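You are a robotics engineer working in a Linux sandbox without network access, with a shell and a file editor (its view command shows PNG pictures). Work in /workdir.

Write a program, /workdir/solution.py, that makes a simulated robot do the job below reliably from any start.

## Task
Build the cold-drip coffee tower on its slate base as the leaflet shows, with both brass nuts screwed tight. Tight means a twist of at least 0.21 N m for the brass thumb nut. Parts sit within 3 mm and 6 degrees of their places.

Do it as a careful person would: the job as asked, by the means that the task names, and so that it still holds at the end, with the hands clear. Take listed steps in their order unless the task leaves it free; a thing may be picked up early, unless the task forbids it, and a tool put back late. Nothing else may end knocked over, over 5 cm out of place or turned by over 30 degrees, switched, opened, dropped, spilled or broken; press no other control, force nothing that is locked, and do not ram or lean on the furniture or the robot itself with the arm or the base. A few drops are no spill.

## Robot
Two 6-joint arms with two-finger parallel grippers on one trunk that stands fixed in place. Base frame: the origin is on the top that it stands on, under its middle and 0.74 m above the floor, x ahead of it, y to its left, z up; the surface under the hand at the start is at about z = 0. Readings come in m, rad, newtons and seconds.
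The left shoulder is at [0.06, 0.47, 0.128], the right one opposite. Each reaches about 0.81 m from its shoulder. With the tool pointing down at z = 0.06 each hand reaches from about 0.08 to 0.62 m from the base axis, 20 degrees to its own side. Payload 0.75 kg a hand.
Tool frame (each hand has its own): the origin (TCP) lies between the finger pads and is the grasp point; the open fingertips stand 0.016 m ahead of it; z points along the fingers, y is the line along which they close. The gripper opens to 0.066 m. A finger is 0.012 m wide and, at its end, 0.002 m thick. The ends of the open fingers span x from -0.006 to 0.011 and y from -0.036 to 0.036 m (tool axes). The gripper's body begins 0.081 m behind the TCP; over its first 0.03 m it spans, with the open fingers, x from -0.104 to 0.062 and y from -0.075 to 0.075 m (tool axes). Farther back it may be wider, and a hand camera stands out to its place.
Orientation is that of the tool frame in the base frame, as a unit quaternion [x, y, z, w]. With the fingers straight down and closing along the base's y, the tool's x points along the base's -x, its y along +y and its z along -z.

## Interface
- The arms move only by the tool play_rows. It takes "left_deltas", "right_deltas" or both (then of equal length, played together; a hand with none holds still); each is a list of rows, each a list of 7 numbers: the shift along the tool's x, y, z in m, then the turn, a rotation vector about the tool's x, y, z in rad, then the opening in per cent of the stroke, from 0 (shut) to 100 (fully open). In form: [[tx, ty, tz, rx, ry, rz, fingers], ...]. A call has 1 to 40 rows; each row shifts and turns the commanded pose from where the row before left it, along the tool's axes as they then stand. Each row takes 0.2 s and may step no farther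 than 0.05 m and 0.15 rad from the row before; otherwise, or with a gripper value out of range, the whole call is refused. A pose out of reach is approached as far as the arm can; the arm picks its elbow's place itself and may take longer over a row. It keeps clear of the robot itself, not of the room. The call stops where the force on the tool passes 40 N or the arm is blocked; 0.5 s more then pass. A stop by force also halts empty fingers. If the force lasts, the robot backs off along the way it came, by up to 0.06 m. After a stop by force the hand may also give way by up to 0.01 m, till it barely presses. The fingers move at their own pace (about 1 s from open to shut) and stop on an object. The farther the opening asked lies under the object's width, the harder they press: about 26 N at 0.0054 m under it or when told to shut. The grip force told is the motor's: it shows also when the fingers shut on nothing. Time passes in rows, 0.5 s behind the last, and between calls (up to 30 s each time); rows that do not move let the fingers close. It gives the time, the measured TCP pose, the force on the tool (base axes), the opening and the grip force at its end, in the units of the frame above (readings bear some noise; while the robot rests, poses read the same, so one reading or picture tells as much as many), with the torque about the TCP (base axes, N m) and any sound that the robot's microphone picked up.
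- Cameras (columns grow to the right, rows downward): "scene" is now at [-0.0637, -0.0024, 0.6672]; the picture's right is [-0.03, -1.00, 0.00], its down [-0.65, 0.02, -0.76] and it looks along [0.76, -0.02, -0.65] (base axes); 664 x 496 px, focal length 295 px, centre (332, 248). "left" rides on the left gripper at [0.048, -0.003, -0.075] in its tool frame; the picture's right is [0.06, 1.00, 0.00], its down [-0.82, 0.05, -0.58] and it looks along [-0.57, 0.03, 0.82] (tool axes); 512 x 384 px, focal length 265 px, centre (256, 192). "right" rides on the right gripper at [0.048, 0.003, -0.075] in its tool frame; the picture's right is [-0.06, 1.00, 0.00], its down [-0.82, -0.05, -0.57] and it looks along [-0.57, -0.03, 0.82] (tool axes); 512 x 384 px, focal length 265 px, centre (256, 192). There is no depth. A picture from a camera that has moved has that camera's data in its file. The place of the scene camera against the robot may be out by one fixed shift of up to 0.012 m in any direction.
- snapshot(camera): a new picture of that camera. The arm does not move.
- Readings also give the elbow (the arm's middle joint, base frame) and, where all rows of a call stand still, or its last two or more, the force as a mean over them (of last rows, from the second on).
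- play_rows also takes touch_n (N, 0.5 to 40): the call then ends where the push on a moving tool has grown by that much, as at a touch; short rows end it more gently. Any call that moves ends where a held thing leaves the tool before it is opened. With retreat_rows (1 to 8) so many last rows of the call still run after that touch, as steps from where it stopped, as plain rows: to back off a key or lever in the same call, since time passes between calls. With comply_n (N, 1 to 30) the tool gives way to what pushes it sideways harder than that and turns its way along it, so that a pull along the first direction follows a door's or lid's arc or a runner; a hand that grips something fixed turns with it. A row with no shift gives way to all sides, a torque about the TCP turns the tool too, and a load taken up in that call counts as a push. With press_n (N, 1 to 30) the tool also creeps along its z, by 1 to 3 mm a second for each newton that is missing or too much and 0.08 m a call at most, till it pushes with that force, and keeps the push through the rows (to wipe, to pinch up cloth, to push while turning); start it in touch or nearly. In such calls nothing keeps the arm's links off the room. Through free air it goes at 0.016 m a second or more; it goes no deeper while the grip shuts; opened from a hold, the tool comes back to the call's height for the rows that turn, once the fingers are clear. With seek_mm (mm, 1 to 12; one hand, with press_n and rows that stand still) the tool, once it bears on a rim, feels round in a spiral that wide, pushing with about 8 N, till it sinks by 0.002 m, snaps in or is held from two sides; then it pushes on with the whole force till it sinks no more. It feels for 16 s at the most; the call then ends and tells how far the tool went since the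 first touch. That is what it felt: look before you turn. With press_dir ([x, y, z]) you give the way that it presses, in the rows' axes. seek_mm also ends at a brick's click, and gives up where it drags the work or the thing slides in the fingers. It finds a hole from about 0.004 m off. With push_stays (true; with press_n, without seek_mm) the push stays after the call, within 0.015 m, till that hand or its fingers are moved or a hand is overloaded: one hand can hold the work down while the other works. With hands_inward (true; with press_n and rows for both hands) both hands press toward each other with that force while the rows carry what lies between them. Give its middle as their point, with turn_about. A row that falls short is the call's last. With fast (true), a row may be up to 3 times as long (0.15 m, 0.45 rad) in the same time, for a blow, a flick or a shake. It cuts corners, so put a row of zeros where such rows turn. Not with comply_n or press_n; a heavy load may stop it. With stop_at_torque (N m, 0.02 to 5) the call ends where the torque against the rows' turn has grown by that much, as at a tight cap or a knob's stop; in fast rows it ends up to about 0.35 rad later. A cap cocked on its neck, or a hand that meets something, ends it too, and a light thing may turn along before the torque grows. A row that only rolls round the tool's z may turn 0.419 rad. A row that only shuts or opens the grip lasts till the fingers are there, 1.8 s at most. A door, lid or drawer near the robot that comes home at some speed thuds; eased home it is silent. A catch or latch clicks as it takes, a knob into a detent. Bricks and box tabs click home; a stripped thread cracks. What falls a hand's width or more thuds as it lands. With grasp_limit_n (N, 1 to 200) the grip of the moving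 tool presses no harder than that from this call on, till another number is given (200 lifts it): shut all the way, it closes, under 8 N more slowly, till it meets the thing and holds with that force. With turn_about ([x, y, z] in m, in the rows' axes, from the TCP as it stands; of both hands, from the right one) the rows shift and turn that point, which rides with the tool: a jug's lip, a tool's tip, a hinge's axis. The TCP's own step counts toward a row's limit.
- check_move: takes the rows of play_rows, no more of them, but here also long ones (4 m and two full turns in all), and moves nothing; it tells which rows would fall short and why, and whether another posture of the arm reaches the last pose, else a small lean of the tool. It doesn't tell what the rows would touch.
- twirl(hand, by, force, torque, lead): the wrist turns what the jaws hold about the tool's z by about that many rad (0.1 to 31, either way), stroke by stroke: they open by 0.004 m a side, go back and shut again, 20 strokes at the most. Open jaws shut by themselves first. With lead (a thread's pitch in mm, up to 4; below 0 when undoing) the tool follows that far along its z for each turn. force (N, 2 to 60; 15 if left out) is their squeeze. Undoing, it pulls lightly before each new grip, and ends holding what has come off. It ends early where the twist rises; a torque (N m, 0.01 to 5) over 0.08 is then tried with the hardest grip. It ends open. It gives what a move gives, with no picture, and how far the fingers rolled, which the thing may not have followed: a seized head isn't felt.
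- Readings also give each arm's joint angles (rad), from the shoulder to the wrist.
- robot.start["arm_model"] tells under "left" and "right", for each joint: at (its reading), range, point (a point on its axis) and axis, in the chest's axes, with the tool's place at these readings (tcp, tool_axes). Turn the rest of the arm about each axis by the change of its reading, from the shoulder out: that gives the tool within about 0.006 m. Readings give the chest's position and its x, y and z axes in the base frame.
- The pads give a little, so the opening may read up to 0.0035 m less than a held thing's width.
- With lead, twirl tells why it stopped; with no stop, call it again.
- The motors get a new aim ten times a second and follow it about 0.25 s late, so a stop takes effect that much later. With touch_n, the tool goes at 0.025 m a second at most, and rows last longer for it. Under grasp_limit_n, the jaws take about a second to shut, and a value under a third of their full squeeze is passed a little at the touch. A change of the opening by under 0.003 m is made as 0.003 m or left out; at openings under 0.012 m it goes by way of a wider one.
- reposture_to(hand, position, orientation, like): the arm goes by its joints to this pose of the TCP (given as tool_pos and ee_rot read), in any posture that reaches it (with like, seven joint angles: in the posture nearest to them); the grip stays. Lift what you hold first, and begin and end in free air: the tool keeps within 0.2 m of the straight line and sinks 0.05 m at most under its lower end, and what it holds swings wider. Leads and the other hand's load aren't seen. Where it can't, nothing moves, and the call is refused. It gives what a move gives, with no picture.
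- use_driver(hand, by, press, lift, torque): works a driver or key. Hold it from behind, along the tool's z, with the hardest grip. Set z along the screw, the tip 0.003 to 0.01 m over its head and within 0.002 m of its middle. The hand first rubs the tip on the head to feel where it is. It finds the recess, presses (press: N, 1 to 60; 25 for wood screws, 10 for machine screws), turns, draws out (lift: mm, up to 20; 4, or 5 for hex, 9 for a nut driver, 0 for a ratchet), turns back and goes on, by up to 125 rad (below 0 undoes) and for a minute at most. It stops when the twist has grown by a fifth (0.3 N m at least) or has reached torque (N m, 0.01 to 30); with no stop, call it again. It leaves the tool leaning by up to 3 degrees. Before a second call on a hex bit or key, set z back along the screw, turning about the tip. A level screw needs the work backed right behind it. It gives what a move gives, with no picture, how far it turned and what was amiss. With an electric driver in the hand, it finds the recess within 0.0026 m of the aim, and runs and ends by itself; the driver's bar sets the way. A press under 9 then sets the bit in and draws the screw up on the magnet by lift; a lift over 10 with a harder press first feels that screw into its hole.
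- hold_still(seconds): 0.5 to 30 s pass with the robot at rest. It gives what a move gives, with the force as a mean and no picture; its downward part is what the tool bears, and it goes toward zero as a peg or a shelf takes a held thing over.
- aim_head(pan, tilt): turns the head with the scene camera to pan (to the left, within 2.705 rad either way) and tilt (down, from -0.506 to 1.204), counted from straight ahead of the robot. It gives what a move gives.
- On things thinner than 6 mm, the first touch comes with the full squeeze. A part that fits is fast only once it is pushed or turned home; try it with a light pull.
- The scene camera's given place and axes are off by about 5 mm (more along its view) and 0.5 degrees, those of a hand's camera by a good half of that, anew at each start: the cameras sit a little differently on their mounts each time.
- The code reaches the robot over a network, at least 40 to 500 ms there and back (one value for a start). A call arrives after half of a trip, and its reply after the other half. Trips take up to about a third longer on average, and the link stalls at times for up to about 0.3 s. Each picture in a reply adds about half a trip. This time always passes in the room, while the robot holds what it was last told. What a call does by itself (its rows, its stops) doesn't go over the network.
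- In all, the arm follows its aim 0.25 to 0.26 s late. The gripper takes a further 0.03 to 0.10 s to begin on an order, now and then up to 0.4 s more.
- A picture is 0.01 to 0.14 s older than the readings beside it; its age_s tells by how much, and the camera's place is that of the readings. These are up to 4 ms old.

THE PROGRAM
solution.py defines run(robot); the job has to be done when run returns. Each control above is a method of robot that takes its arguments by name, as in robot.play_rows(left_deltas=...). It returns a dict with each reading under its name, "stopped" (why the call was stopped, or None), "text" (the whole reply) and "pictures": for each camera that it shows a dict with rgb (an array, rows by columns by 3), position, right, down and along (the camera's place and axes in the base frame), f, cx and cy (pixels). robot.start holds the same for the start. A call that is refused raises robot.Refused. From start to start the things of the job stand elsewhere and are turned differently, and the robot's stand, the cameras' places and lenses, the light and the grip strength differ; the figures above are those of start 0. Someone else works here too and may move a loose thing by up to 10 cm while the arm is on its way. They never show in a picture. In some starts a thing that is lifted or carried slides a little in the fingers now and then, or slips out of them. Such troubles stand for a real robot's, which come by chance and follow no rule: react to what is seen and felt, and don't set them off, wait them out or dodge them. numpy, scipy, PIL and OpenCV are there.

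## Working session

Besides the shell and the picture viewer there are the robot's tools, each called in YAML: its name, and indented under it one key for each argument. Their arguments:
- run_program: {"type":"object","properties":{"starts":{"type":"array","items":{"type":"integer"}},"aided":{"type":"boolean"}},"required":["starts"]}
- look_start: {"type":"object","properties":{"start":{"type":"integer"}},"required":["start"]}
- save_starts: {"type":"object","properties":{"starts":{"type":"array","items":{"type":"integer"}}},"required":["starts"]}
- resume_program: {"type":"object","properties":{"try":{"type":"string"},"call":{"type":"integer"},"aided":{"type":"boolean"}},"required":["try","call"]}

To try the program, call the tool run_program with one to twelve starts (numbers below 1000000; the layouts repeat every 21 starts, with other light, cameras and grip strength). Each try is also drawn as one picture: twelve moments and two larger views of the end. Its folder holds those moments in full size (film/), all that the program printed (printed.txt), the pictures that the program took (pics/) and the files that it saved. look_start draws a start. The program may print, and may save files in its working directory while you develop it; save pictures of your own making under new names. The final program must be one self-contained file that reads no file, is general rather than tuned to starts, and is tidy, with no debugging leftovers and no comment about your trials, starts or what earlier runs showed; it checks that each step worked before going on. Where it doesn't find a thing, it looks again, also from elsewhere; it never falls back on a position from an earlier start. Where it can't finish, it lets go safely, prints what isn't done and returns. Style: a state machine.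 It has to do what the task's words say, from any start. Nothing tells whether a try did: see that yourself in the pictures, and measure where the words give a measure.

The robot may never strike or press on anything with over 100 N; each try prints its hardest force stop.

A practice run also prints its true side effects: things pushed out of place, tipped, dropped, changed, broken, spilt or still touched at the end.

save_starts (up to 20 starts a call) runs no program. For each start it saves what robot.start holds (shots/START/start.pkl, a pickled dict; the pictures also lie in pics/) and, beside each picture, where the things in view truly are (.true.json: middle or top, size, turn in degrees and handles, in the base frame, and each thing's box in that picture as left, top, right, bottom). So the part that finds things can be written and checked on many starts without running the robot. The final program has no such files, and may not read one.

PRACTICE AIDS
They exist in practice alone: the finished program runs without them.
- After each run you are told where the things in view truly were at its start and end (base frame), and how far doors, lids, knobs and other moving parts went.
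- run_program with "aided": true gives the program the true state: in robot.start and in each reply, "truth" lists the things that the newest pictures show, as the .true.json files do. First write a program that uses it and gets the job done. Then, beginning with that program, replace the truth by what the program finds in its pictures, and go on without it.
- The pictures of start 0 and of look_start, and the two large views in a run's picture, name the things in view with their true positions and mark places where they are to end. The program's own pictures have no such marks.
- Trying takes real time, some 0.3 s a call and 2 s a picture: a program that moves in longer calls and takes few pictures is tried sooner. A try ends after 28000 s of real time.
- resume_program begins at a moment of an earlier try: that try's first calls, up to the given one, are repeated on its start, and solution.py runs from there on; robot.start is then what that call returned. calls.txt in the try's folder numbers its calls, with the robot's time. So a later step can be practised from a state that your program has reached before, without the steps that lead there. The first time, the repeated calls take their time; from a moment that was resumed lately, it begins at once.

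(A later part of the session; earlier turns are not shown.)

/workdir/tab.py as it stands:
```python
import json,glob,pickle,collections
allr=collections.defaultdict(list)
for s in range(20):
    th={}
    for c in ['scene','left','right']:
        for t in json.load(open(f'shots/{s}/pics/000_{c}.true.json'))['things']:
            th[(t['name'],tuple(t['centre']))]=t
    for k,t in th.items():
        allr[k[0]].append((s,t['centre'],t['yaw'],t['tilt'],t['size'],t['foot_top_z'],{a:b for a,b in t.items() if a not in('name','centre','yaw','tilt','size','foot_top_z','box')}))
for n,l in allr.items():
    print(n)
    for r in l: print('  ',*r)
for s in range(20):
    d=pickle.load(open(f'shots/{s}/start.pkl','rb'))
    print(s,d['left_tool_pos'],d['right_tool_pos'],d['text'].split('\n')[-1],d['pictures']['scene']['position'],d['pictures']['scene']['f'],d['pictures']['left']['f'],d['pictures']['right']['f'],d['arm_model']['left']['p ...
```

```bash
cd /workdir && cat src/45_planning.py src/60_skills.py
```

```text
# ---------------------------------------------------------------- planning

LOOK_BACK = 70 * MM
HOVER = 7 * MM
LIFT = 50 * MM


def backed(pose, distance=LOOK_BACK):
    return pose @ frame((0, 0, -distance))


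def ajar(width):
    return min(width + 14 * MM, FULL_OPEN)


def strain(angles):
    """Grows as the wrist or the elbow comes straight and as joints near their limits."""
    spare = np.minimum(angles - JOINT_LOW, JOINT_HIGH - angles)
    return float(np.exp(-spare / (0.1, 0.05, 0.17, 0.3, 0.2, 0.1)) @ (1, 1, 6, 1, 1, 1) + 0.1 * angles[3] ** 2)


class Room:
    """How much room an arm, with its jaws that far open and perhaps a load, has among some things."""
    FAR = 30 * MM

    def __init__(self, arm, things, opening, load=None):
        self.arm = arm
        self.things = [(thing.solid, inverse(thing.pose)) for thing in things]
        self.centres = np.array([thing.centre for thing in things])
        self.radii = np.array([thing.solid.radius for thing in things])
        groups = [(GRIPPER.skin(13 * MM), 7 * MM)]
        for side, solid in FINGERS.items():
            tips, roots = solid.skin(3 * MM), solid.skin(8 * MM)
            groups += [(points + (0, side * opening / 2, 0), margin) for points, margin in
                       ((tips[tips[:, 2] > -10 * MM], 0), (roots[roots[:, 2] < -10 * MM], 2 * MM))]
        if load:
            groups.append((carry(load[1], load[0].skin(7 * MM)), 0))
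        self.points = np.vstack([points for points, _ in groups])
        self.margins = np.concatenate([np.full(len(points), margin) for points, margin in groups] + [[45 * MM] * 12])

    def gaps(self, angles):
        """The gap to the table and to each thing."""
        frames = self.arm.joints.frames(angles)
        points = np.vstack([carry(frames[5], self.points), np.linspace(frames[2][:3, 3], frames[3][:3, 3], 12)])
        near = cdist(self.centres, points) - self.margins < self.radii[:, None] + self.FAR
        return np.array([(points[:, 2] - self.margins).min()]
                        + [(solid.distance(carry(back, points[close])) - self.margins[close]).min()
                           for (solid, back), close in zip(self.things, near) if close.any()])

    def crowding(self, angles):
        gaps = self.gaps(angles)
        return 3 * np.exp(-gaps / (3 * MM)).sum() + 0.3 * np.exp(-gaps / (10 * MM)).sum() if gaps.min() > 0 else np.inf

    def route(self, goal):
        """Joint readings from here to the goal: up by the shoulder as little as will do, over and down."""
        start = self.arm.angles
        ends = [(angles, min(self.gaps(angles).min(), self.FAR)) for angles in (start, goal)]
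        raises = (0, 0.1, 0.2, 0.35, 0.5, 0.75)

        @cache
        def leg(a, b, roomy):
            path = np.linspace(a, b, int(stride(np.array(a), b) / (12 * MM)) + 2)[1:]
            for angles in path[np.argsort(np.arange(len(path)) % 5)]:
                needed = min(roomy, *(min(gap, 0.6 * gap) - 1 * MM + 0.1 * stride(angles, end) for end, gap in ends))
                if self.gaps(angles).min() < needed:
                    return None
            return [*path[:-1][1::2], path[-1]]

        def raised(angles, by):
            return tuple(np.maximum(angles - (0, by, 0, 0, 0, 0), np.minimum(angles, JOINT_LOW)))

        for roomy in (25 * MM, 12 * MM, 3 * MM):
            for first, last in sorted(product(raises, raises), key=sum):
                stops = [tuple(start), raised(start, first), raised(goal, last), tuple(goal)]
                legs = [(a, b, roomy) for a, b in zip(stops, stops[1:]) if a != b]
                if all(leg(*ends_of_leg) for ends_of_leg in legs[::2] + legs[1::2]):
                    return [angles for ends_of_leg in legs for angles in leg(*ends_of_leg)] or [goal]
        raise Setback("no free way for the arm")


class Visit:
    """A tool pose with the stages (pose, room) on the way to it and from it."""

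    def __init__(self, arm, hold, pose, stages):
        self.arm, self.hold, self.pose, self.stages = arm, hold, pose, stages
        self.path = list(takewhile(lambda angles: angles is not None, (arm.solve(pose, 0) for pose, _ in stages)))
        smooth = len(self.path) == len(stages) and np.ptp(self.path, axis=0).max() < 1.5
        self.strain = max(map(strain, self.path)) if smooth else np.inf

    @cached_property
    def cost(self):
        return self.strain + max(room().crowding(angles) for angles, (_, room) in zip(self.path, self.stages))

    def swinging(self, other):
        """Grows with the wrist's roll between two visits, which tips the load over on the way."""
        change = other.path[0] - self.path[0]
        return 0.12 * (change[3] * np.cos(self.path[0][4]) + change[5]) ** 2


def cheapest(visits, limit=np.inf, extra=lambda visit: 0.0):
    best = None
    for visit in sorted(visits, key=lambda visit: visit.strain):
        if visit.strain < limit and visit.strain + extra(visit) < limit and visit.cost + extra(visit) < limit:
            best, limit = visit, visit.cost + extra(visit)
    return best


def viewpoints(arm, point, distance, room):
    """Visits that have a point at that distance before the hand's camera, clear of the fingers."""
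    aim = frame(-arm.camera.local[:3, 3] - distance * np.array([-0.32, 0, 0.95]))
    for bearing, lean, roll in product(range(0, 360, 20), range(-15, 110, 15), (0, 90, 155, -155, -90)):
        pose = frame(point, tool_axes(bearing * DEG, lean * DEG, roll * DEG)) @ aim
        yield Visit(arm, None, pose, [(pose, lambda: room)])


class Planner:
    """Finds ways for one arm to take a part and to put it somewhere."""

    def __init__(self, arm, part, things):
        self.arm, self.part = arm, part
        self.others = [thing for thing in things if thing is not part]

    def rooms(self, hold, things):
        """Makers of the room with open jaws among these things, and of the room with the part in the hand."""
        load = self.part.solid, inverse(hold.local)
        return (cache(lambda: Room(self.arm, things, ajar(hold.width))),
                cache(lambda: Room(self.arm, self.others, hold.width, load)))

    def takings(self, hold):
        empty, laden = self.rooms(hold, self.others + [self.part])
        for turned_by in self.part.kind.turns:
            pose = self.part.pose @ turned_by @ hold.local
            if pose[2, 2] < 0.1 and abs(pose[2, 1]) < 0.45:
                yield Visit(self.arm, hold, pose, [(pose, empty), (backed(pose, 20 * MM), empty), (backed(pose), empty),
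                                                   (shifted(pose, UP * LIFT), laden)])

    def puttings(self, hold, place):
        empty, laden = self.rooms(hold, self.others)
        for turned_by in self.part.kind.turns:
            pose = place @ turned_by @ hold.local
            hover = shifted(pose, UP * (self.part.kind.sink + HOVER))
            yield Visit(self.arm, hold, pose, [(hover, laden), (pose, empty), (backed(hover), laden), (backed(pose), empty),
                                               (shifted(pose, UP * self.part.kind.sink / 2), empty)])

    def transfer(self, place, limit=np.inf):
        """The cost, the taking and the putting of the best way under the limit, or None."""
        best = None
        for hold in sorted(self.part.kind.holds, key=lambda hold: hold.cost):
            if hold.cost >= limit:
                break
            takings = list(self.takings(hold))
            easiest = cheapest(takings, limit - hold.cost)
            puttings = [visit for visit in self.puttings(hold, place) if visit.strain < limit] if easiest else []
            for way in (1, -1) if puttings else ():
                putting = cheapest([visit for visit in puttings if way * visit.path[0][5] > 0],
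                                   limit - hold.cost - easiest.cost)
                taking = putting and cheapest(takings, limit - hold.cost - putting.cost, putting.swinging)
                if taking:
                    limit = hold.cost + taking.cost + putting.cost + putting.swinging(taking)
                    best = limit, taking, putting
        return best


def spun(pose, centre, angle):
    return frame(centre, rot_z(angle)) @ frame(-centre) @ pose


def strokes(arm, nut, things):
    """Triples of worth, first tool pose and angle for the sweeps in which an arm could turn a nut on its post."""
    room, step = Room(arm, things, NUT_OPENING), 6 * DEG
    for hold in NUT_HOLDS:
        poses = [frame(nut, rot_z(-k * step)) @ hold.local for k in range(-30, 30)]
        path = [arm.solve(pose, 0.05) for pose in poses]
        fine = [a is not None and b is not None and np.abs(a - b).max() < 0.3 and a[2] > 0.87 and strain(a) < 2
                and room.crowding(a) < 3 for a, b in zip(path, path[1:])]
        for first in np.flatnonzero(fine):
            angle = min(len(list(takewhile(bool, fine[first + 1:]))) * step, 150 * DEG)
            yield angle - hold.cost, poses[first], angle


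# The leaflet's steps: what goes where in the base's frame (mm).
STEPS = [("post", POST_X, 26.4), ("post", -POST_X, 26.4), ("carafe", 0, 21), ("funnel", 0, 68.2), ("wide shelf", 0, 126.8),
         ("beaker", 0, 105), ("sieve", 0, 120.8), ("spreader", 0, 153.6), ("narrow shelf", 0, 206.8),
         ("nut", POST_X, 216.8), ("nut", -POST_X, 216.8), ("dripper", 0, 189), ("globe", 0, 222), ("stopper", 0, 283)]


# ---------------------------------------------------------------- skills

def polar(side, bearing, radius, height, lean, roll):
    """A tool pose given from a shoulder, angles in degrees."""
    point = SHOULDERS[side] * (1, 1, 0) + compass(bearing * DEG) * radius + UP * height
    return frame(point, tool_axes(bearing * DEG, lean * DEG, roll * DEG))


PARKED = {"left": (40, 0.3, 0.32, 0, 0), "right": (-40, 0.3, 0.32, 0, 0)}
SURVEY = {"right": [(25, 0.46, 0.29, 40, -160), (42, 0.38, 0.31, 0, 0), (18, 0.3, 0.32, -5, 0)],
          "left": [(-25, 0.5, 0.29, 40, 160), (-15, 0.34, 0.32, 35, 160), (-50, 0.52, 0.29, 50, 160),
                   (-42, 0.34, 0.32, -5, 0), (-12, 0.3, 0.32, -5, 0)]}


class Bench:
    """The robot and the things on the table."""

    def __init__(self, robot):
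        self.robot, self.scene = robot, Scene()
        self.arms = [Arm(robot, side, self.scene) for side in SHOULDERS]
        self.things = []

    def all(self, name):
        return [thing for thing in self.things if thing.kind.name == name]

    @property
    def base(self):
        return self.all("base")[0]

    def room(self, arm):
        load = arm.load and (arm.load.solid, inverse(arm.pose) @ arm.load.pose)
        around = [thing for thing in self.things if thing is not arm.load] + self.other(arm).limbs()
        return Room(arm, around, max(arm.width, arm.opening), load)

    def other(self, arm):
        return self.arms[arm is self.arms[0]]

    def go_look(self, arm, point, toward, distance=0.18):
        def askew(visit):
            return 4 * angle_between(point - carry(visit.pose, arm.camera.local[:3, 3]), toward) ** 2

        self.travel(arm, cheapest(viewpoints(arm, point, distance, self.room(arm)), extra=askew).pose)

    def travel(self, arm, pose):
        goal = arm.solve(pose)
        if goal is None or not arm.follow(self.room(arm).route(goal)):
            raise Setback("the arm did not get there")

    def park(self, arm):
        pose = polar(arm.side, *PARKED[arm.side])
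        if norm(step_between(arm.pose, pose)[:3]) > 50 * MM:
            self.travel(arm, pose)

    def make_way(self, arm):
        for other in self.arms:
            if other is not arm:
                self.park(other)

    def fit(self, arm, view, bodies, **options):
        others = [body for body in (*self.things, *arm.fingers.values()) if body not in bodies]
        return {body: trace for (_, body), trace in self.scene.fit([view], bodies, others, **options).items()}

    def landmarks(self):
        return [thing for thing in self.things if thing.kind.folds < 24 and thing.kind.name != "leaflet"
                and all(thing is not arm.load for arm in self.arms)]

    def calibrate(self, arm):
        self.make_way(arm)
        fingers = list(arm.fingers.values())
        for count, stand in enumerate(SURVEY[arm.side]):
            self.travel(arm, polar(arm.side, *stand))
            view = arm.view()
            self.fit(arm, view, fingers, slide=20 * (count == 0), reaches=(10, 6, 4, 2))
            self.fit(arm, view, self.landmarks(), slide=(45, 12, 8)[min(count, 2)],
                     rolls=(0,) if count else range(-12, 13, 2), reaches=(12, 7, 4, 2))

    def place_of(self, step):
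        return self.base.pose @ frame((step[1] * MM, 0, step[2] * MM))

    def plan(self, part, place):
        best = None
        for arm in self.arms:
            best = Planner(arm, part, self.things).transfer(place, best[0] if best else np.inf) or best
        if not best:
            raise Setback("no way to bring the " + part.kind.name)
        return best[1:]

    def take(self, part, taking):
        arm = taking.arm
        self.make_way(arm)
        arm.opening = FULL_OPEN
        local = inverse(part.pose) @ taking.pose
        self.travel(arm, backed(taking.pose))
        view = arm.view()
        self.scene.loosen(part, spread((3, 3, 1), 1))
        self.fit(arm, view, [t for t in self.landmarks() if t is not part] + list(arm.fingers.values()))
        self.fit(arm, view, [part], slide=12, reaches=(8, 4, 2))
        arm.glide(backed(part.pose @ local, 30 * MM))
        view = arm.view()
        self.fit(arm, view, [part])
        arm.opening = ajar(taking.hold.width)
        arm.glide(backed(part.pose @ local, 14 * MM), 5 * MM)
        arm.settle(backed(part.pose @ local, 14 * MM), within=1.5 * MM)
        arm.glide(part.pose @ local, 5 * MM)
        arm.settle(part.pose @ local, within=0.8 * MM)
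        arm.grip(0)
        if not -5 * MM < arm.width - taking.hold.width < 2 * MM:
            raise Setback("the jaws missed the " + part.kind.name)
        held = inverse(arm.pose) @ part.pose
        held[1, 3] -= carry(held @ local, PAD)[1]
        self.scene.put(arm.grasp, arm.tool, arm.pose @ frame(PAD), spread((1, 0.5, 1), (1.5, 2.5, 1)))
        self.scene.put(part, arm.grasp, arm.pose @ held, spread(0, 0))
        arm.load = part
        arm.glide(shifted(arm.pose, UP * LIFT), 6 * MM)
        self.check_load(arm)

    def check_load(self, arm):
        view = arm.view()
        self.scene.loosen(arm.grasp, spread((1, 0.2, 1), (0.5, 2, 0.5)))
        self.fit(arm, view, [arm.load], reaches=(12, 7, 4, 2))
        self.fit(arm, view, self.landmarks() + list(arm.fingers.values()))

    def seated(self, arm, place, near):
        """The tool pose, close to a given one, that has the load at its place."""
        held = inverse(arm.pose) @ arm.load.pose
        axes = (inverse(place) @ near @ held)[:3, :3]
        spin = np.arctan2(axes[1, 0] - axes[0, 1], axes[0, 0] + axes[1, 1])
        if arm.load.kind.folds < 24:
            spin -= wrap(spin, 2 * np.pi / arm.load.kind.folds)
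        return place @ frame(axes=rot_z(spin)) @ inverse(held)

    def bring(self, part, putting, step):
        arm, rise = putting.arm, UP * (part.kind.sink + HOVER)
        self.travel(arm, backed(shifted(self.seated(arm, self.place_of(step), putting.pose), rise)))
        self.check_load(arm)
        arm.glide(shifted(self.seated(arm, self.place_of(step), putting.pose), rise))

    def put(self, part, putting, step):
        arm, rise = putting.arm, UP * (part.kind.sink + HOVER)
        self.bring(part, putting, step)
        for attempt in range(8):
            self.check_load(arm)
            aside = compass(2.4 * attempt) * 0.6 * MM * np.sqrt(max(0, attempt - 1))
            goal = shifted(self.seated(arm, self.place_of(step), putting.pose), aside)
            left = self.lower(arm, goal)
            self.scene.loosen(self.base, spread((1, 1, 0), (0, 0, 0.7)))
            if left < 2.5 * MM:
                break
            arm.glide(shifted(goal, rise), 4 * MM)
        self.leave(arm, goal, step)

    def leave(self, arm, goal, step):
        part = arm.load
        arm.grip(ajar(arm.width))
        arm.load = None
        self.scene.put(part, self.base, self.place_of(step), spread(2, 2))
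        arm.glide(backed(arm.pose, 25 * MM), 6 * MM)
        arm.opening = FULL_OPEN
        arm.glide(backed(goal))
        view = arm.view()
        self.fit(arm, view, [t for t in self.landmarks() if t is not part])
        self.fit(arm, view, [part])

    def lower(self, arm, goal):
        """Lets the load down toward a tool pose till it rests, and returns the height that is left."""
        part = arm.load
        tip = carry(inverse(arm.pose) @ part.pose, UP * part.solid.corners[:, 2].min())
        arm.settle(shifted(goal, UP * (part.kind.sink + 4 * MM)), tip, 0.9 * MM)
        left = wanted = -arm.miss(goal, tip)[2]
        stalls = 0
        while stalls < 1 + (left > 1.5 * MM) and left > -3 * MM:
            wanted = min(wanted, left + 2 * MM) - (10 if 12 * MM < left < part.kind.sink - 28 * MM else 5) * MM
            wanted = max(wanted, left - 10 * MM)
            arm.nudge(shifted(goal, UP * wanted), tip, free=False)
            before, left = left, -arm.miss(goal, tip)[2]
            stalls = (stalls + 1) * (before - left < 1 * MM)
            if before - left > 3 * MM:
                arm.learn()
        return left
```

```bash
cd /workdir && cat harness.py aid.py main1.py f2.py ed.py; cat nut4.py
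```

```text
# development harness: logs calls, fits and truth
import sys,os,time,traceback
import sol
from aid import *
np.set_printoptions(precision=1,suppress=True,linewidth=200)
class H: f=None; n=0; truth=[]; tag=''; calls=0; t=0; bench=None; last=None
def log(*a):
    if H.f is None: H.f=open('log.txt','w')
    print('%4d'%H.calls,*a,file=H.f,flush=True)
class Spy:
    def __init__(s,rb): s.rb=rb; s.start=rb.start; s.Refused=rb.Refused; s.rec=[]; H.truth=rb.start.get('truth') or []
    def __getattr__(s,name):
        def call(**k):
            r=getattr(s.rb,name)(**k); H.calls+=1; H.t=r.get('time_s',H.t)
            if r.get('truth') and r.get('pictures'): H.truth=r['truth']
            if r.get('pictures'): H.n+=1
            s.rec.append((name,k,{**r,'pictures':{c:{**p,'rgb':cv2.imencode('.png',p['rgb'])[1]} for c,p in (r.get('pictures') or {}).items()}}))
            ex=[l for l in r['text'].split('\n') if not l.startswith(('left_','right_','time','chest','head','left joints','right joints','truth','taken'))]
            if ex and name!='snapshot': log('  !',name,ex)
            return r
        return call
    def save(s): pickle.dump((s.start,s.rec),open('rec.pkl','wb'))
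def things(): 
    t=H.truth; return t['things'] if isinstance(t,dict) else t
def truth_of(b):
    c=[t for t in things() if kind_name(t['name'])==b.kind.name]
    return min(c,key=lambda t:norm(t['centre']-b.centre)) if c else None
def say(b):
    t=truth_of(b); tilt=angle_between(b.pose[:3,2],UP)/DEG
    return '%s tilt %.1f'%(b.kind.name,tilt)+(' err %s ttilt %s'%((b.centre-t['centre'])*1e3,t['tilt']) if t else ' at %s'%(b.centre*1e3))
def overlay(view,traces):
    if not hasattr(view,'m'): view.m=np.ascontiguousarray((255*(view.rgb/255.)**.7).astype(np.uint8)); view.n=H.n; cv2.putText(view.m,'%d %s'%(H.n,H.tag),(3,14),0,0.5,(255,255,0),1)
    for t in traces:
        for p,b in zip(np.round(t.pixels).astype(int),t.border):
            if 0<=p[0]<view.m.shape[1] and 0<=p[1]<view.m.shape[0]: view.m[p[1],p[0]]=(0,255,0) if b else (255,0,255)
    os.makedirs('o',exist_ok=True); cv2.imwrite('o_%03d.jpg'%view.n,view.m[...,::-1],[1,95,cv2.IMWRITE_JPEG_SAMPLING_FACTOR,0x111111])
def wrap_(cls,name,after=None,before=None):
    f=getattr(cls,name)
    def g(s,*a,**k):
        if before: before(s,*a,**k)
        r=f(s,*a,**k)
        if after: after(s,r,*a,**k)
        return r
    setattr(cls,name,g)
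def after_fit(s,r,arm,view,bodies,**k):
    overlay(view,r.values()); main=[b for b in bodies if hasattr(b,'kind') and (len(bodies)<3 or b.kind.name=='base') and r[b].length>20]
    ln=sum(t.length for t in r.values())
    log('fit',H.n,'sup %.2f len %d'%(sum(t.length*t.support for t in r.values())/(ln+1e-9),ln),*['| %.2f %s'%(r[b].support,say(b)) for b in main], *(['grasp',step_between(frame(PAD),arm.grasp.local)/spread(1,1)] if bodies==[arm.load] else []))
wrap_(Bench,'fit',after_fit)
wrap_(Arm,'grip',lambda s,r,o,**k:log('grip %.1f -> %.1f force %.1f'%(o*1e3,s.width*1e3,s.reply[s.side+'_finger_force'])))
def an(s,r,pose,tip,rows=8,**k): log('   nudge rows',rows,'miss',s.miss(pose,tip)/spread(1,1),'z %.1f'%(carry(s.pose,tip)[2]*1e3),'F',np.array(s.reply[s.side+'_force']),'lead',(s.aim-s.angles)*1e3)
wrap_(Arm,'nudge',an)
def aided_things(b):
    for a in b.arms: b.park(a)
def seed(b,T):
    for t in true_things(T):
        if not any(o.kind is t.kind and norm(o.centre-t.centre)<.02 for o in b.things):
            if t.kind.name=='base' and (t.pose[:3,3]-SHOULDERS['right'])@t.pose[:3,0]<0: t.local=t.local@frame(axes=rot_z(np.pi))
            b.things.append(b.scene.add(t,spread((.5,.5,0),(0,0,.4)) if t.kind.folds<24 else spread(1,1)))
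def begin(robot):
    b=Bench(robot); H.bench=b; seed(b,things())
    for a in b.arms: b.park(a)
    robot.aim_head(pan=0.12,tilt=0.85); robot.snapshot(camera='scene'); seed(b,things())
    for a in b.arms: b.calibrate(a); log('joints',a.joints.local/DEG)
    return b
def guarded(f):
    def run(robot):
        spy=Spy(robot)
        try: f(spy)
        except Exception: log(traceback.format_exc()); print(traceback.format_exc()[-300:])
        finally: spy.save()
    return run
# ---- state pickles for resume_program
def _ids(robot):
    d={'robot':robot,'GRIPPER':GRIPPER,**{'F%d'%k:v for k,v in FINGERS.items()}}
    for n,k in KINDS.items(): d['K'+n]=k; d['S'+n]=k.solid
    return d
def dump(b,name):
    ids={id(v):k for k,v in _ids(b.robot).items()}
    class P(pickle.Pickler):
        def persistent_id(s,o): return ids.get(id(o))
    P(open('state_%s.pkl'%name,'wb')).dump((b,H.calls,H.n)); log('STATE',name,'call',H.calls)
def load(robot,path):
    ids=_ids(robot)
    class U(pickle.Unpickler):
        def persistent_load(s,k): return ids[k]
    b,H.calls,H.n=U(open('/workdir/runs/'+path,'rb')).load(); H.bench=b
    for a in b.arms:
        if 'lead' in a.__dict__: a.aim=a.goal=a.angles+a.__dict__.pop('lead'); a.aim_doubt=2
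    return b
def reseed(b,part):
    t=truth_of(part)
    if t and norm(t['centre']-part.centre)>.006:
        log('MOVED',say(part)); b.scene.put(part,None,true_pose(t),spread(1,1)); return True
# truth -> Things (development only)
from sol import *
import json,pickle
def kind_name(n):
    for k in ('stopper','carafe','funnel','beaker','sieve','spreader','nut','dripper','globe','post','leaflet','base','frame board','glassware board'):
        if k in n: return k
    if 'shelf' in n: return n.split()[0]+' shelf'
def true_pose(t):
    k=kind_name(t['name']); c=np.array(t['centre']); R=rot_z(t['yaw']*DEG)
    if k in ('base','leaflet') or 'board' in k: return frame(c*[1,1,0],R)
    if 'shelf' in k: return frame(c-[0,0,.005],R)
    if k=='post':
        if t['tilt']>45: R=R@rot_x(-np.pi/2)
        return frame(c-R[:,2]*.092,R)
    return frame(c-KINDS[k].solid.centre)
def shot_truth(s):
    T={}
    for c in ('scene','left','right'):
        for t in json.load(open(f'/workdir/shots/{s}/pics/000_{c}.true.json'))['things']: T[t['name'],tuple(t['centre'])]=t
    return list(T.values())
def true_things(T): return [Thing(KINDS[kind_name(t['name'])],true_pose(t)) for t in T if 'yaw' in t and kind_name(t['name'])]
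class Fake:
    def __init__(s,st): s.start=st
def desc(v):
    R=v.pose[:3,:3]; q=v.arm.solve(v.pose)
    return '%4.1f b%4d l%3d r%d q3 %.2f q4 %5.2f q5 %.2f'%(v.cost,heading(R[:,2])/DEG,np.arccos(-R[2,2])/DEG,(R[2,0]>1e-6)*1,q[2],q[3],q[4])
import sys; sys.path.insert(0,'/workdir')
from harness import *
@guarded
def run(robot):
    b=begin(robot)
    for i,step in enumerate(STEPS[:10]):
        dump(b,i)
        H.tag=step[0]; part=[t for t in b.all(step[0]) if t.parent is None][0]
        for _ in range(3):
            t0=time.time(); taking,putting=b.plan(part,b.place_of(step)); log('=====',step,taking.arm.side,desc(taking),desc(putting),'%.1f s'%(time.time()-t0))
            b.make_way(taking.arm); taking.arm.opening=FULL_OPEN; b.travel(taking.arm,backed(taking.pose)); robot.snapshot(camera='scene')
            if not reseed(b,part): break
        b.take(part,taking)
        if step[0]=='nut': b.bring(part,putting,step); b.check_load(taking.arm); dump(b,'nut'); break
        b.put(part,putting,step)
        log('RESULT',step_between(b.place_of(step),part.pose)/spread(1,1),truth_of(part))
# offline: fixtures + calibration -> frozen views (cached in /tmp/f2_S.pkl)
from vis import *
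import sys,time
np.set_printoptions(precision=0,suppress=True,linewidth=200)
def prepare(s):
    st,T=pickle.load(open(f'runs/010_start{s}/start.pkl','rb')); L=pickle.load(open(f'runs/010_start{s}/log.pkl','rb')); p=L[0]['pic']
    b=Bench(Fake(st)); head=Body(None,camera_pose(p)); v0=View(p,head)
    for n in GROUNDS: b.things.append(Search([v0],b.things).sweep(KINDS[n])[1])
    b.scene.add(head,spread(12,.6))
    for t in b.things: b.scene.add(t,spread(0,0) if t is b.base else spread((6,6,0),(0,0,1.5)))
    for a in b.arms: b.scene.loosen(a.shoulder,spread((12,12,0),0))
    b.scene.fit([v0],b.things); n={'left':0,'right':0}; views=[]; sup=[]
    for e in [L[i] for i in (3,2,1,5,4,6,7,8)]+L[9:]:
        a=b.arms[e['cam']=='right']; a.read(e['r']); b.scene.put(a.tool,a.joints,a.joints.pose,spread(.35,.08)); v=View(e['pic'],a.camera); c=n[a.side]; n[a.side]+=1; fg=list(a.fingers.values())
        b.fit(a,v,fg,slide=20*(c==0),reaches=(10,6,4,2))
        sup.append(support(b.fit(a,v,b.landmarks(),slide=(45,12,8)[min(c,2)]*(e['tag']=='survey'),rolls=(0,) if c else range(-12,13,2),reaches=(12,7,4,2)).values()))
        back=inverse(a.camera.pose); views.append((e['pic'],a.camera.pose,[(k,back@f.pose) for k,f in a.fingers.items()],e['tag']))
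    views.insert(0,(p,head.pose,[],'survey'))
    pickle.dump((views,[(t.kind.name,t.pose) for t in b.things],T),open(f'/tmp/f2_{s}.pkl','wb')); print(s,np.array(sup[:8])*100)
def restore(s,tag='survey'):
    V,K,T=pickle.load(open(f'/tmp/f2_{s}.pkl','rb')); views=[]
    for p,pose,sc,t in V:
        if tag in t: views.append(View(p,Body(None,pose))); views[-1].screens=[(FINGERS[k],q) for k,q in sc]; views[-1].tag=t
    K=[Thing(KINDS[n],p) for n,p in K]; tb=[t for t in T if 'base' in t['name']][0]; tp=true_pose(tb)
    if tp[:3,0]@K[1].pose[:3,0]<0: tp=tp@frame(axes=rot_z(np.pi))
    return views,K,T,tp@inverse(K[1].pose)
def err(th,T,G):
    c=[t for t in T if kind_name(t['name'])==th.kind.name]; p=carry(G,th.centre)
    if not c: return '?'
    t=min(c,key=lambda t:norm(t['centre']-p)); e=norm(p-t['centre'])*1e3
    if e>25: return 'x'+kind_name(min([t for t in T if kind_name(t['name'])],key=lambda t:norm(t['centre']-p))['name'])[:4]
    return '%.0fmm %.0f/%d'%(e,angle_between(th.pose[:3,2],UP)/DEG,t['tilt'])
ALL=(1,2,3,4,5,7,8,9,11,12,17,18)
if __name__=='__main__':
    for s in ALL: prepare(s)
def sub(f,*pairs):
    s=open(f).read()
    for a,b in zip(pairs[::2],pairs[1::2]):
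        assert a in s,(f,a); s=s.replace(a,b)
    open(f,'w').write(s)
def between(f,a,b,new):
    s=open(f).read(); i=s.index(a); j=s.index(b,i+1) if b else len(s); open(f,'w').write(s[:i]+new+s[j:])
import sys; sys.path.insert(0,'/workdir')
from harness import *
def spun(pose,c,a): return frame(c,rot_z(a))@frame(-c)@pose
def ok(arm,p):
    q=arm.solve(p,0.05); return q is not None and q[2]>.85
def span(arm,pose,c):
    out=[]
    for s in (1,-1):
        k=0
        while k<25 and ok(arm,spun(pose,c,s*(k+1)*3*DEG)): k+=1
        out.append(s*k*3*DEG)
    return out
def arc(arm,pose,c,a,b,dz=0,**o):
    n=int(abs(b-a)/(4*DEG))+1
    return arm.follow([arm.solve(shifted(spun(pose,c,a+(b-a)*k/n),UP*dz)) for k in range(1,n+1)],**o)
def slow(arm,pose,c,a,b,dz=0,per=1,**o):
    n=int(abs(b-a)/(per*DEG))+1
    return arm.follow([arm.solve(shifted(spun(pose,c,a+(b-a)*k/n),UP*dz)) for k in range(1,n+1)],**o)
@guarded
def run(robot):
    b=load(robot,'023_start9/state_21.pkl'); arm=b.arms[0]; step=STEPS[10]; H.tag='nut'; nut=arm.load
    def tell(s):
        robot.snapshot(camera='scene'); t=truth_of(nut); P=[truth_of(p) for p in b.all('post')]
        log(s,'tool %.1f'%(heading(arm.pose[:,1])/DEG),'w %.1f'%(arm.width*1e3),'true',t['centre'],'rel',t['yaw']-P[1]['yaw'],t['tilt'],'F',arm.reply['left_force'],'T',arm.reply['left_wrist_torque'],'post',[(p['tilt'],p['yaw']) for p in P],'base',truth_of(b.base)['centre'][:2],truth_of(b.base)['yaw'])
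    place=b.place_of(step); c=place[:3,3]; p0,sw=arm.p0,arm.sw
    fwd=unit(p0[:3,2]*(1,1,0))
    for k,tq in zip(range(21,25),(0.05,0.08,0.12,0.12)):
        p=shifted(p0,-UP*k*.3*MM+fwd*6*MM); arm.settle(p,PAD,1*MM); arm.grip(0)
        arc(arm,p,c,0,sw,-2*MM,free=False,stop_at_torque=tq); tell((k,tq))
        a=wrap(heading(arm.pose[:,1])-heading(p[:,1]))
        if abs(a-sw)>8*DEG and k<24: arc(arm,p,c,a,sw,-2*MM,free=False); a=sw
        arm.grip(40*MM); arc(arm,p,c,a,0)
    tell('seated'); dump(b,'seated')
    a=0
    for tq in (0.1,0.15,0.2,0.25,0.3,0.35,0.4,0.5):
        for at in (0.15,0.75):
            arc(arm,p,c,a,sw*at); arm.settle(spun(p,c,sw*at),PAD,1*MM); arm.grip(0); robot.snapshot(camera='left')
            done=slow(arm,p,c,sw*at,sw*at-16*DEG,0,free=False,stop_at_torque=tq); tell(('tight',tq,at,done))
            a=wrap(heading(arm.pose[:,1])-heading(p[:,1]))
            arm.grip(40*MM); tell('open')
```

```bash
cd /workdir; cat t4.py t5.py f5.py vis.py dry.py; python3 tab.py | head -80
```

```text
# site scan with the real planner
from aid import *
import sys,time
def world(s):
    st=pickle.load(open(f'shots/{s}/start.pkl','rb')); b=Bench(Fake(st)); b.things=[b.scene.add(Thing(KINDS[n],p),spread(1,1)) for n,p in pickle.load(open(f'worlds/{s}.pkl','rb'))]; return b
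def scan(b,x,y,yaw,verbose=0):
    base=Thing(KINDS['base'],frame((x,y,0),rot_z(yaw*DEG))); loose=[t for t in b.things if t is not b.base]; tower=[base]; out=[]
    for name,px,pz in STEPS:
        place=base.pose@frame((px*MM,0,pz*MM)); part=[t for t in loose if t.kind.name==name][0]; r=None
        for arm in b.arms: r=Planner(arm,part,loose+tower).transfer(place,r[0] if r else 30) or r
        loose.remove(part); out.append('%4.1f'%r[0] if r else '  - ')
        if verbose: print(name,*((r[1].arm.side,'%.1f'%r[0],desc(r[1]),'|',desc(r[2])) if r else ()))
        if name=='nut': out.append('(%s)'%'/'.join('%3d'%(max([a for _,_,a in strokes(arm,place[:3,3]+UP*.004,loose+tower)],default=0)/DEG) for arm in b.arms))
        tower.append(Thing(part.kind,place))
    return ' '.join(out)
if __name__=='__main__':
    b=world(int(sys.argv[1]))
    for x,y,yaw in eval(sys.argv[2]):
        t=time.time(); print('%.2f %5.2f %3d'%(x,y,yaw),scan(b,x,y,yaw),'%.0fs'%(time.time()-t),flush=True)
# taking costs by hold
from t4 import *
for s in eval(sys.argv[1]):
    b=world(s)
    for part in b.things:
        if part.kind.holds and part.kind.round:
            row=[]
            for hold in part.kind.holds:
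                v=cheapest([v for arm in b.arms for v in Planner(arm,part,b.things).takings(hold)],20)
                if v: row.append((v.cost+hold.cost,int(round(np.arccos(-hold.local[2,2])/DEG)),'rR'[int(hold.local[1,1]<0)],v.path[0][2]))
            row.sort()
            if not row or row[0][0]>3.5 or part.pose[2,2]<.8: print(s,part.kind.name,(part.centre*1e3).round(),'tilt %.0f'%(np.arccos(part.pose[2,2])/DEG),*['%.1f:%d%s q%.2f'%r for r in row[:4]],flush=True)
from f2 import *
for s in eval(sys.argv[1]):
    views,K,T,G=restore(s); ch=Search(views,K).parts([KINDS[st[0]] for st in STEPS]); W=[]
    for t in K+[t for _,t in ch]:
        p=G@t.pose
        if t.kind.holds and err(t,T,G)[0]=='x': p=true_pose([x for x in T if kind_name(x['name'])==t.kind.name][0])
        W.append((t.kind.name,p))
    pickle.dump(W,open(f'worlds/{s}.pkl','wb'))
from aid import *
def draw(v,things,extra=(),zoom=1):
    m=cv2.resize(np.ascontiguousarray(v.rgb),None,fx=zoom,fy=zoom,interpolation=cv2.INTER_CUBIC)
    for (_,b),t in Scene.traces([v],list(things),list(extra)).items():
        for p,bo in zip(np.round((t.pixels+.5)*zoom-.5).astype(int),t.border):
            if 0<=p[0]<m.shape[1] and 0<=p[1]<m.shape[0]: m[p[1],p[0]]=(0,255,0) if bo else (255,0,255)
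    return m
# kinematic dry run of solution.py: python3 dry.py RUNDIR CALL
import sys,os,pickle,importlib.util,time
os.makedirs('/tmp/dry',exist_ok=True); sys.path.insert(0,'/workdir')
from sol import *
st,rec=pickle.load(open('/workdir/runs/%s/rec.pkl'%sys.argv[1],'rb')); n=int(sys.argv[2])
class Dry:
    class Refused(Exception): pass
    def __init__(s):
        s.start=dict(st); s.r=dict(st)
        for _,_,r in rec[:n]: s.r.update({k:v for k,v in r.items() if k not in('pictures','truth')})
        s.q={h:np.delete(s.r[h+'_joint angles'],2)*JOINT_SIGNS[h] for h in SHOULDERS}; s.r['text']=''
    def play_rows(s,**k):
        for h in SHOULDERS:
            for row in k.get(h+'_deltas',[]):
                assert norm(row[:3])<=.05 and norm(row[3:6])<=.15 and 0<=row[6]<=100
                s.q[h]=joint_angles(link_frames(s.q[h])[-1]@frame(row[:3],turn(row[3:6]))); s.r[h+'_gripper_width']=max(row[6]*.00066,.027)
            s.r[h+'_joint angles']=np.insert(s.q[h]*JOINT_SIGNS[h],2,0); s.r[h+'_tool_pos']=link_frames(s.q[h])[-1][:3,3]+SHOULDERS[h]
        return {**s.r,'pictures':{},'stopped':None}
    def __getattr__(s,n): return lambda **k:{**s.r,'stopped':None}
os.chdir('/tmp/dry'); sp=importlib.util.spec_from_file_location('s','/workdir/solution.py'); m=importlib.util.module_from_spec(sp); sp.loader.exec_module(m); t=time.time(); m.run(Dry()); print('dry done %.1f s'%(time.time()-t))
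slate tower base
   0 [0.469, -0.029, 0.013] 146.0 0 [0.19, 0.12, 0.027] [0.0, 0.027] {}
   1 [0.509, -0.001, 0.013] -63.0 0 [0.19, 0.12, 0.027] [0.0, 0.027] {}
   2 [0.443, -0.109, 0.013] 95.0 0 [0.19, 0.12, 0.027] [0.0, 0.027] {}
   3 [0.587, 0.032, 0.013] -21.0 0 [0.19, 0.12, 0.027] [0.0, 0.027] {}
   4 [0.55, -0.033, 0.013] -114.0 0 [0.19, 0.12, 0.027] [0.0, 0.027] {}
   5 [0.5, 0.047, 0.013] -164.0 0 [0.19, 0.12, 0.027] [0.0, 0.027] {}
   6 [0.503, 0.037, 0.013] 106.0 0 [0.19, 0.12, 0.027] [0.0, 0.027] {}
   7 [0.503, -0.029, 0.013] -16.0 0 [0.19, 0.12, 0.027] [0.0, 0.027] {}
   8 [0.56, -0.015, 0.013] 25.0 0 [0.19, 0.12, 0.027] [0.0, 0.027] {}
   9 [0.493, -0.021, 0.013] -162.0 0 [0.19, 0.12, 0.027] [0.0, 0.027] {}
   10 [0.496, 0.002, 0.013] 76.0 0 [0.19, 0.12, 0.027] [0.0, 0.027] {}
   11 [0.556, 0.135, 0.013] 163.0 0 [0.19, 0.12, 0.027] [0.0, 0.027] {}
   12 [0.501, 0.051, 0.013] -66.0 0 [0.19, 0.12, 0.027] [0.0, 0.027] {}
   13 [0.575, 0.001, 0.013] 173.0 0 [0.19, 0.12, 0.027] [0.0, 0.027] {}
   14 [0.5, 0.067, 0.013] 99.0 0 [0.19, 0.12, 0.027] [0.0, 0.027] {}
   15 [0.456, 0.063, 0.013] -175.0 0 [0.19, 0.12, 0.027] [0.0, 0.027] {}
   16 [0.534, -0.029, 0.013] -150.0 0 [0.19, 0.12, 0.027] [0.0, 0.027] {}
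   17 [0.565, 0.029, 0.013] -23.0 0 [0.19, 0.12, 0.027] [0.0, 0.027] {}
   18 [0.555, -0.052, 0.013] -20.0 0 [0.19, 0.12, 0.027] [0.0, 0.027] {}
   19 [0.485, -0.042, 0.013] 161.0 0 [0.19, 0.12, 0.027] [0.0, 0.027] {}
cherry post
   0 [0.479, -0.411, 0.026] 93.0 90 [0.02, 0.02, 0.222] [0.016, 0.036] {}
   0 [0.477, -0.361, 0.026] 93.0 90 [0.02, 0.02, 0.222] [0.016, 0.036] {}
   1 [0.541, -0.436, 0.026] 104.0 90 [0.02, 0.02, 0.222] [0.016, 0.036] {}
   1 [0.529, -0.387, 0.026] 104.0 90 [0.02, 0.02, 0.222] [0.016, 0.036] {}
   2 [0.402, -0.525, 0.026] 88.0 90 [0.02, 0.02, 0.222] [0.016, 0.036] {}
   2 [0.403, -0.475, 0.026] 88.0 90 [0.02, 0.02, 0.222] [0.016, 0.036] {}
   3 [0.611, -0.379, 0.026] 115.0 90 [0.02, 0.02, 0.222] [0.016, 0.036] {}
   3 [0.59, -0.334, 0.026] 115.0 90 [0.02, 0.02, 0.222] [0.016, 0.036] {}
   4 [0.464, -0.417, 0.026] 86.0 90 [0.02, 0.02, 0.222] [0.016, 0.036] {}
   4 [0.468, -0.367, 0.026] 86.0 90 [0.02, 0.02, 0.222] [0.016, 0.036] {}
   5 [0.442, -0.348, 0.026] 79.0 90 [0.02, 0.02, 0.222] [0.016, 0.036] {}
   5 [0.451, -0.298, 0.026] 79.0 90 [0.02, 0.02, 0.222] [0.016, 0.036] {}
   6 [0.535, -0.37, 0.026] 82.0 90 [0.02, 0.02, 0.222] [0.016, 0.036] {}
   6 [0.542, -0.32, 0.026] 82.0 90 [0.02, 0.02, 0.222] [0.016, 0.036] {}
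   7 [0.505, -0.408, 0.026] 93.0 90 [0.02, 0.02, 0.222] [0.016, 0.036] {}
   7 [0.502, -0.358, 0.026] 93.0 90 [0.02, 0.02, 0.222] [0.016, 0.036] {}
   8 [0.495, -0.386, 0.026] 102.0 90 [0.02, 0.02, 0.222] [0.016, 0.036] {}
   8 [0.485, -0.337, 0.026] 102.0 90 [0.02, 0.02, 0.222] [0.016, 0.036] {}
   9 [0.502, -0.411, 0.026] 86.0 90 [0.02, 0.02, 0.222] [0.016, 0.036] {}
   9 [0.505, -0.361, 0.026] 86.0 90 [0.02, 0.02, 0.222] [0.016, 0.036] {}
   10 [0.563, -0.433, 0.026] 103.0 90 [0.02, 0.02, 0.222] [0.016, 0.036] {}
   10 [0.552, -0.385, 0.026] 103.0 90 [0.02, 0.02, 0.222] [0.016, 0.036] {}
   11 [0.558, -0.316, 0.026] 107.0 90 [0.02, 0.02, 0.222] [0.016, 0.036] {}
   11 [0.543, -0.269, 0.026] 107.0 90 [0.02, 0.02, 0.222] [0.016, 0.036] {}
   12 [0.45, -0.327, 0.026] 89.0 90 [0.02, 0.02, 0.222] [0.016, 0.036] {}
   12 [0.452, -0.277, 0.026] 89.0 90 [0.02, 0.02, 0.222] [0.016, 0.036] {}
   13 [0.551, -0.359, 0.026] 98.0 90 [0.02, 0.02, 0.222] [0.016, 0.036] {}
   13 [0.543, -0.31, 0.026] 98.0 90 [0.02, 0.02, 0.222] [0.016, 0.036] {}
   14 [0.5, -0.378, 0.026] 98.0 90 [0.02, 0.02, 0.222] [0.016, 0.036] {}
   14 [0.493, -0.328, 0.026] 98.0 90 [0.02, 0.02, 0.222] [0.016, 0.036] {}
   15 [0.604, -0.335, 0.026] 105.0 90 [0.02, 0.02, 0.222] [0.016, 0.036] {}
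   15 [0.591, -0.287, 0.026] 105.0 90 [0.02, 0.02, 0.222] [0.016, 0.036] {}
   16 [0.543, -0.393, 0.026] 90.0 90 [0.02, 0.02, 0.222] [0.016, 0.036] {}
   16 [0.543, -0.343, 0.026] 90.0 90 [0.02, 0.02, 0.222] [0.016, 0.036] {}
   17 [0.521, -0.408, 0.026] 89.0 90 [0.02, 0.02, 0.222] [0.016, 0.036] {}
   17 [0.521, -0.358, 0.026] 89.0 90 [0.02, 0.02, 0.222] [0.016, 0.036] {}
   18 [0.541, -0.429, 0.026] 98.0 90 [0.02, 0.02, 0.222] [0.016, 0.036] {}
   18 [0.534, -0.38, 0.026] 98.0 90 [0.02, 0.02, 0.222] [0.016, 0.036] {}
   19 [0.504, -0.423, 0.026] 108.0 90 [0.02, 0.02, 0.222] [0.016, 0.036] {}
   19 [0.488, -0.375, 0.026] 108.0 90 [0.02, 0.02, 0.222] [0.016, 0.036] {}
wide tower shelf
   0 [0.48, -0.291, 0.021] -177.0 0 [0.162, 0.066, 0.01] [0.016, 0.026] {}
   1 [0.519, -0.317, 0.021] -166.0 0 [0.162, 0.066, 0.01] [0.016, 0.026] {}
   2 [0.412, -0.405, 0.021] 178.0 0 [0.162, 0.066, 0.01] [0.016, 0.026] {}
   3 [0.566, -0.268, 0.021] -155.0 0 [0.162, 0.066, 0.01] [0.016, 0.026] {}
   4 [0.48, -0.297, 0.021] 176.0 0 [0.162, 0.066, 0.01] [0.016, 0.026] {}
   5 [0.471, -0.231, 0.021] 169.0 0 [0.162, 0.066, 0.01] [0.016, 0.026] {}
   6 [0.558, -0.252, 0.021] 172.0 0 [0.162, 0.066, 0.01] [0.016, 0.026] {}
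   7 [0.505, -0.288, 0.021] -177.0 0 [0.162, 0.066, 0.01] [0.016, 0.026] {}
   8 [0.477, -0.267, 0.021] -168.0 0 [0.162, 0.066, 0.01] [0.016, 0.026] {}
   9 [0.516, -0.292, 0.021] 176.0 0 [0.162, 0.066, 0.01] [0.016, 0.026] {}
   10 [0.543, -0.315, 0.021] -167.0 0 [0.162, 0.066, 0.01] [0.016, 0.026] {}
   11 [0.53, -0.199, 0.021] -163.0 0 [0.162, 0.066, 0.01] [0.016, 0.026] {}
   12 [0.46, -0.207, 0.021] 179.0 0 [0.162, 0.066, 0.01] [0.016, 0.026] {}
   13 [0.54, -0.24, 0.021] -172.0 0 [0.162, 0.066, 0.01] [0.016, 0.026] {}
   14 [0.49, -0.258, 0.021] -172.0 0 [0.162, 0.066, 0.01] [0.016, 0.026] {}
   15 [0.58, -0.217, 0.021] -165.0 0 [0.162, 0.066, 0.01] [0.016, 0.026] {}
   16 [0.55, -0.273, 0.021] 180.0 0 [0.162, 0.066, 0.01] [0.016, 0.026] {}Traceback (most recent call last):
  File "/workdir/tab.py", line 11, in <module>
    print(n)
    ~~~~~^^^
BrokenPipeError: [Errno 32] Broken pipe
```

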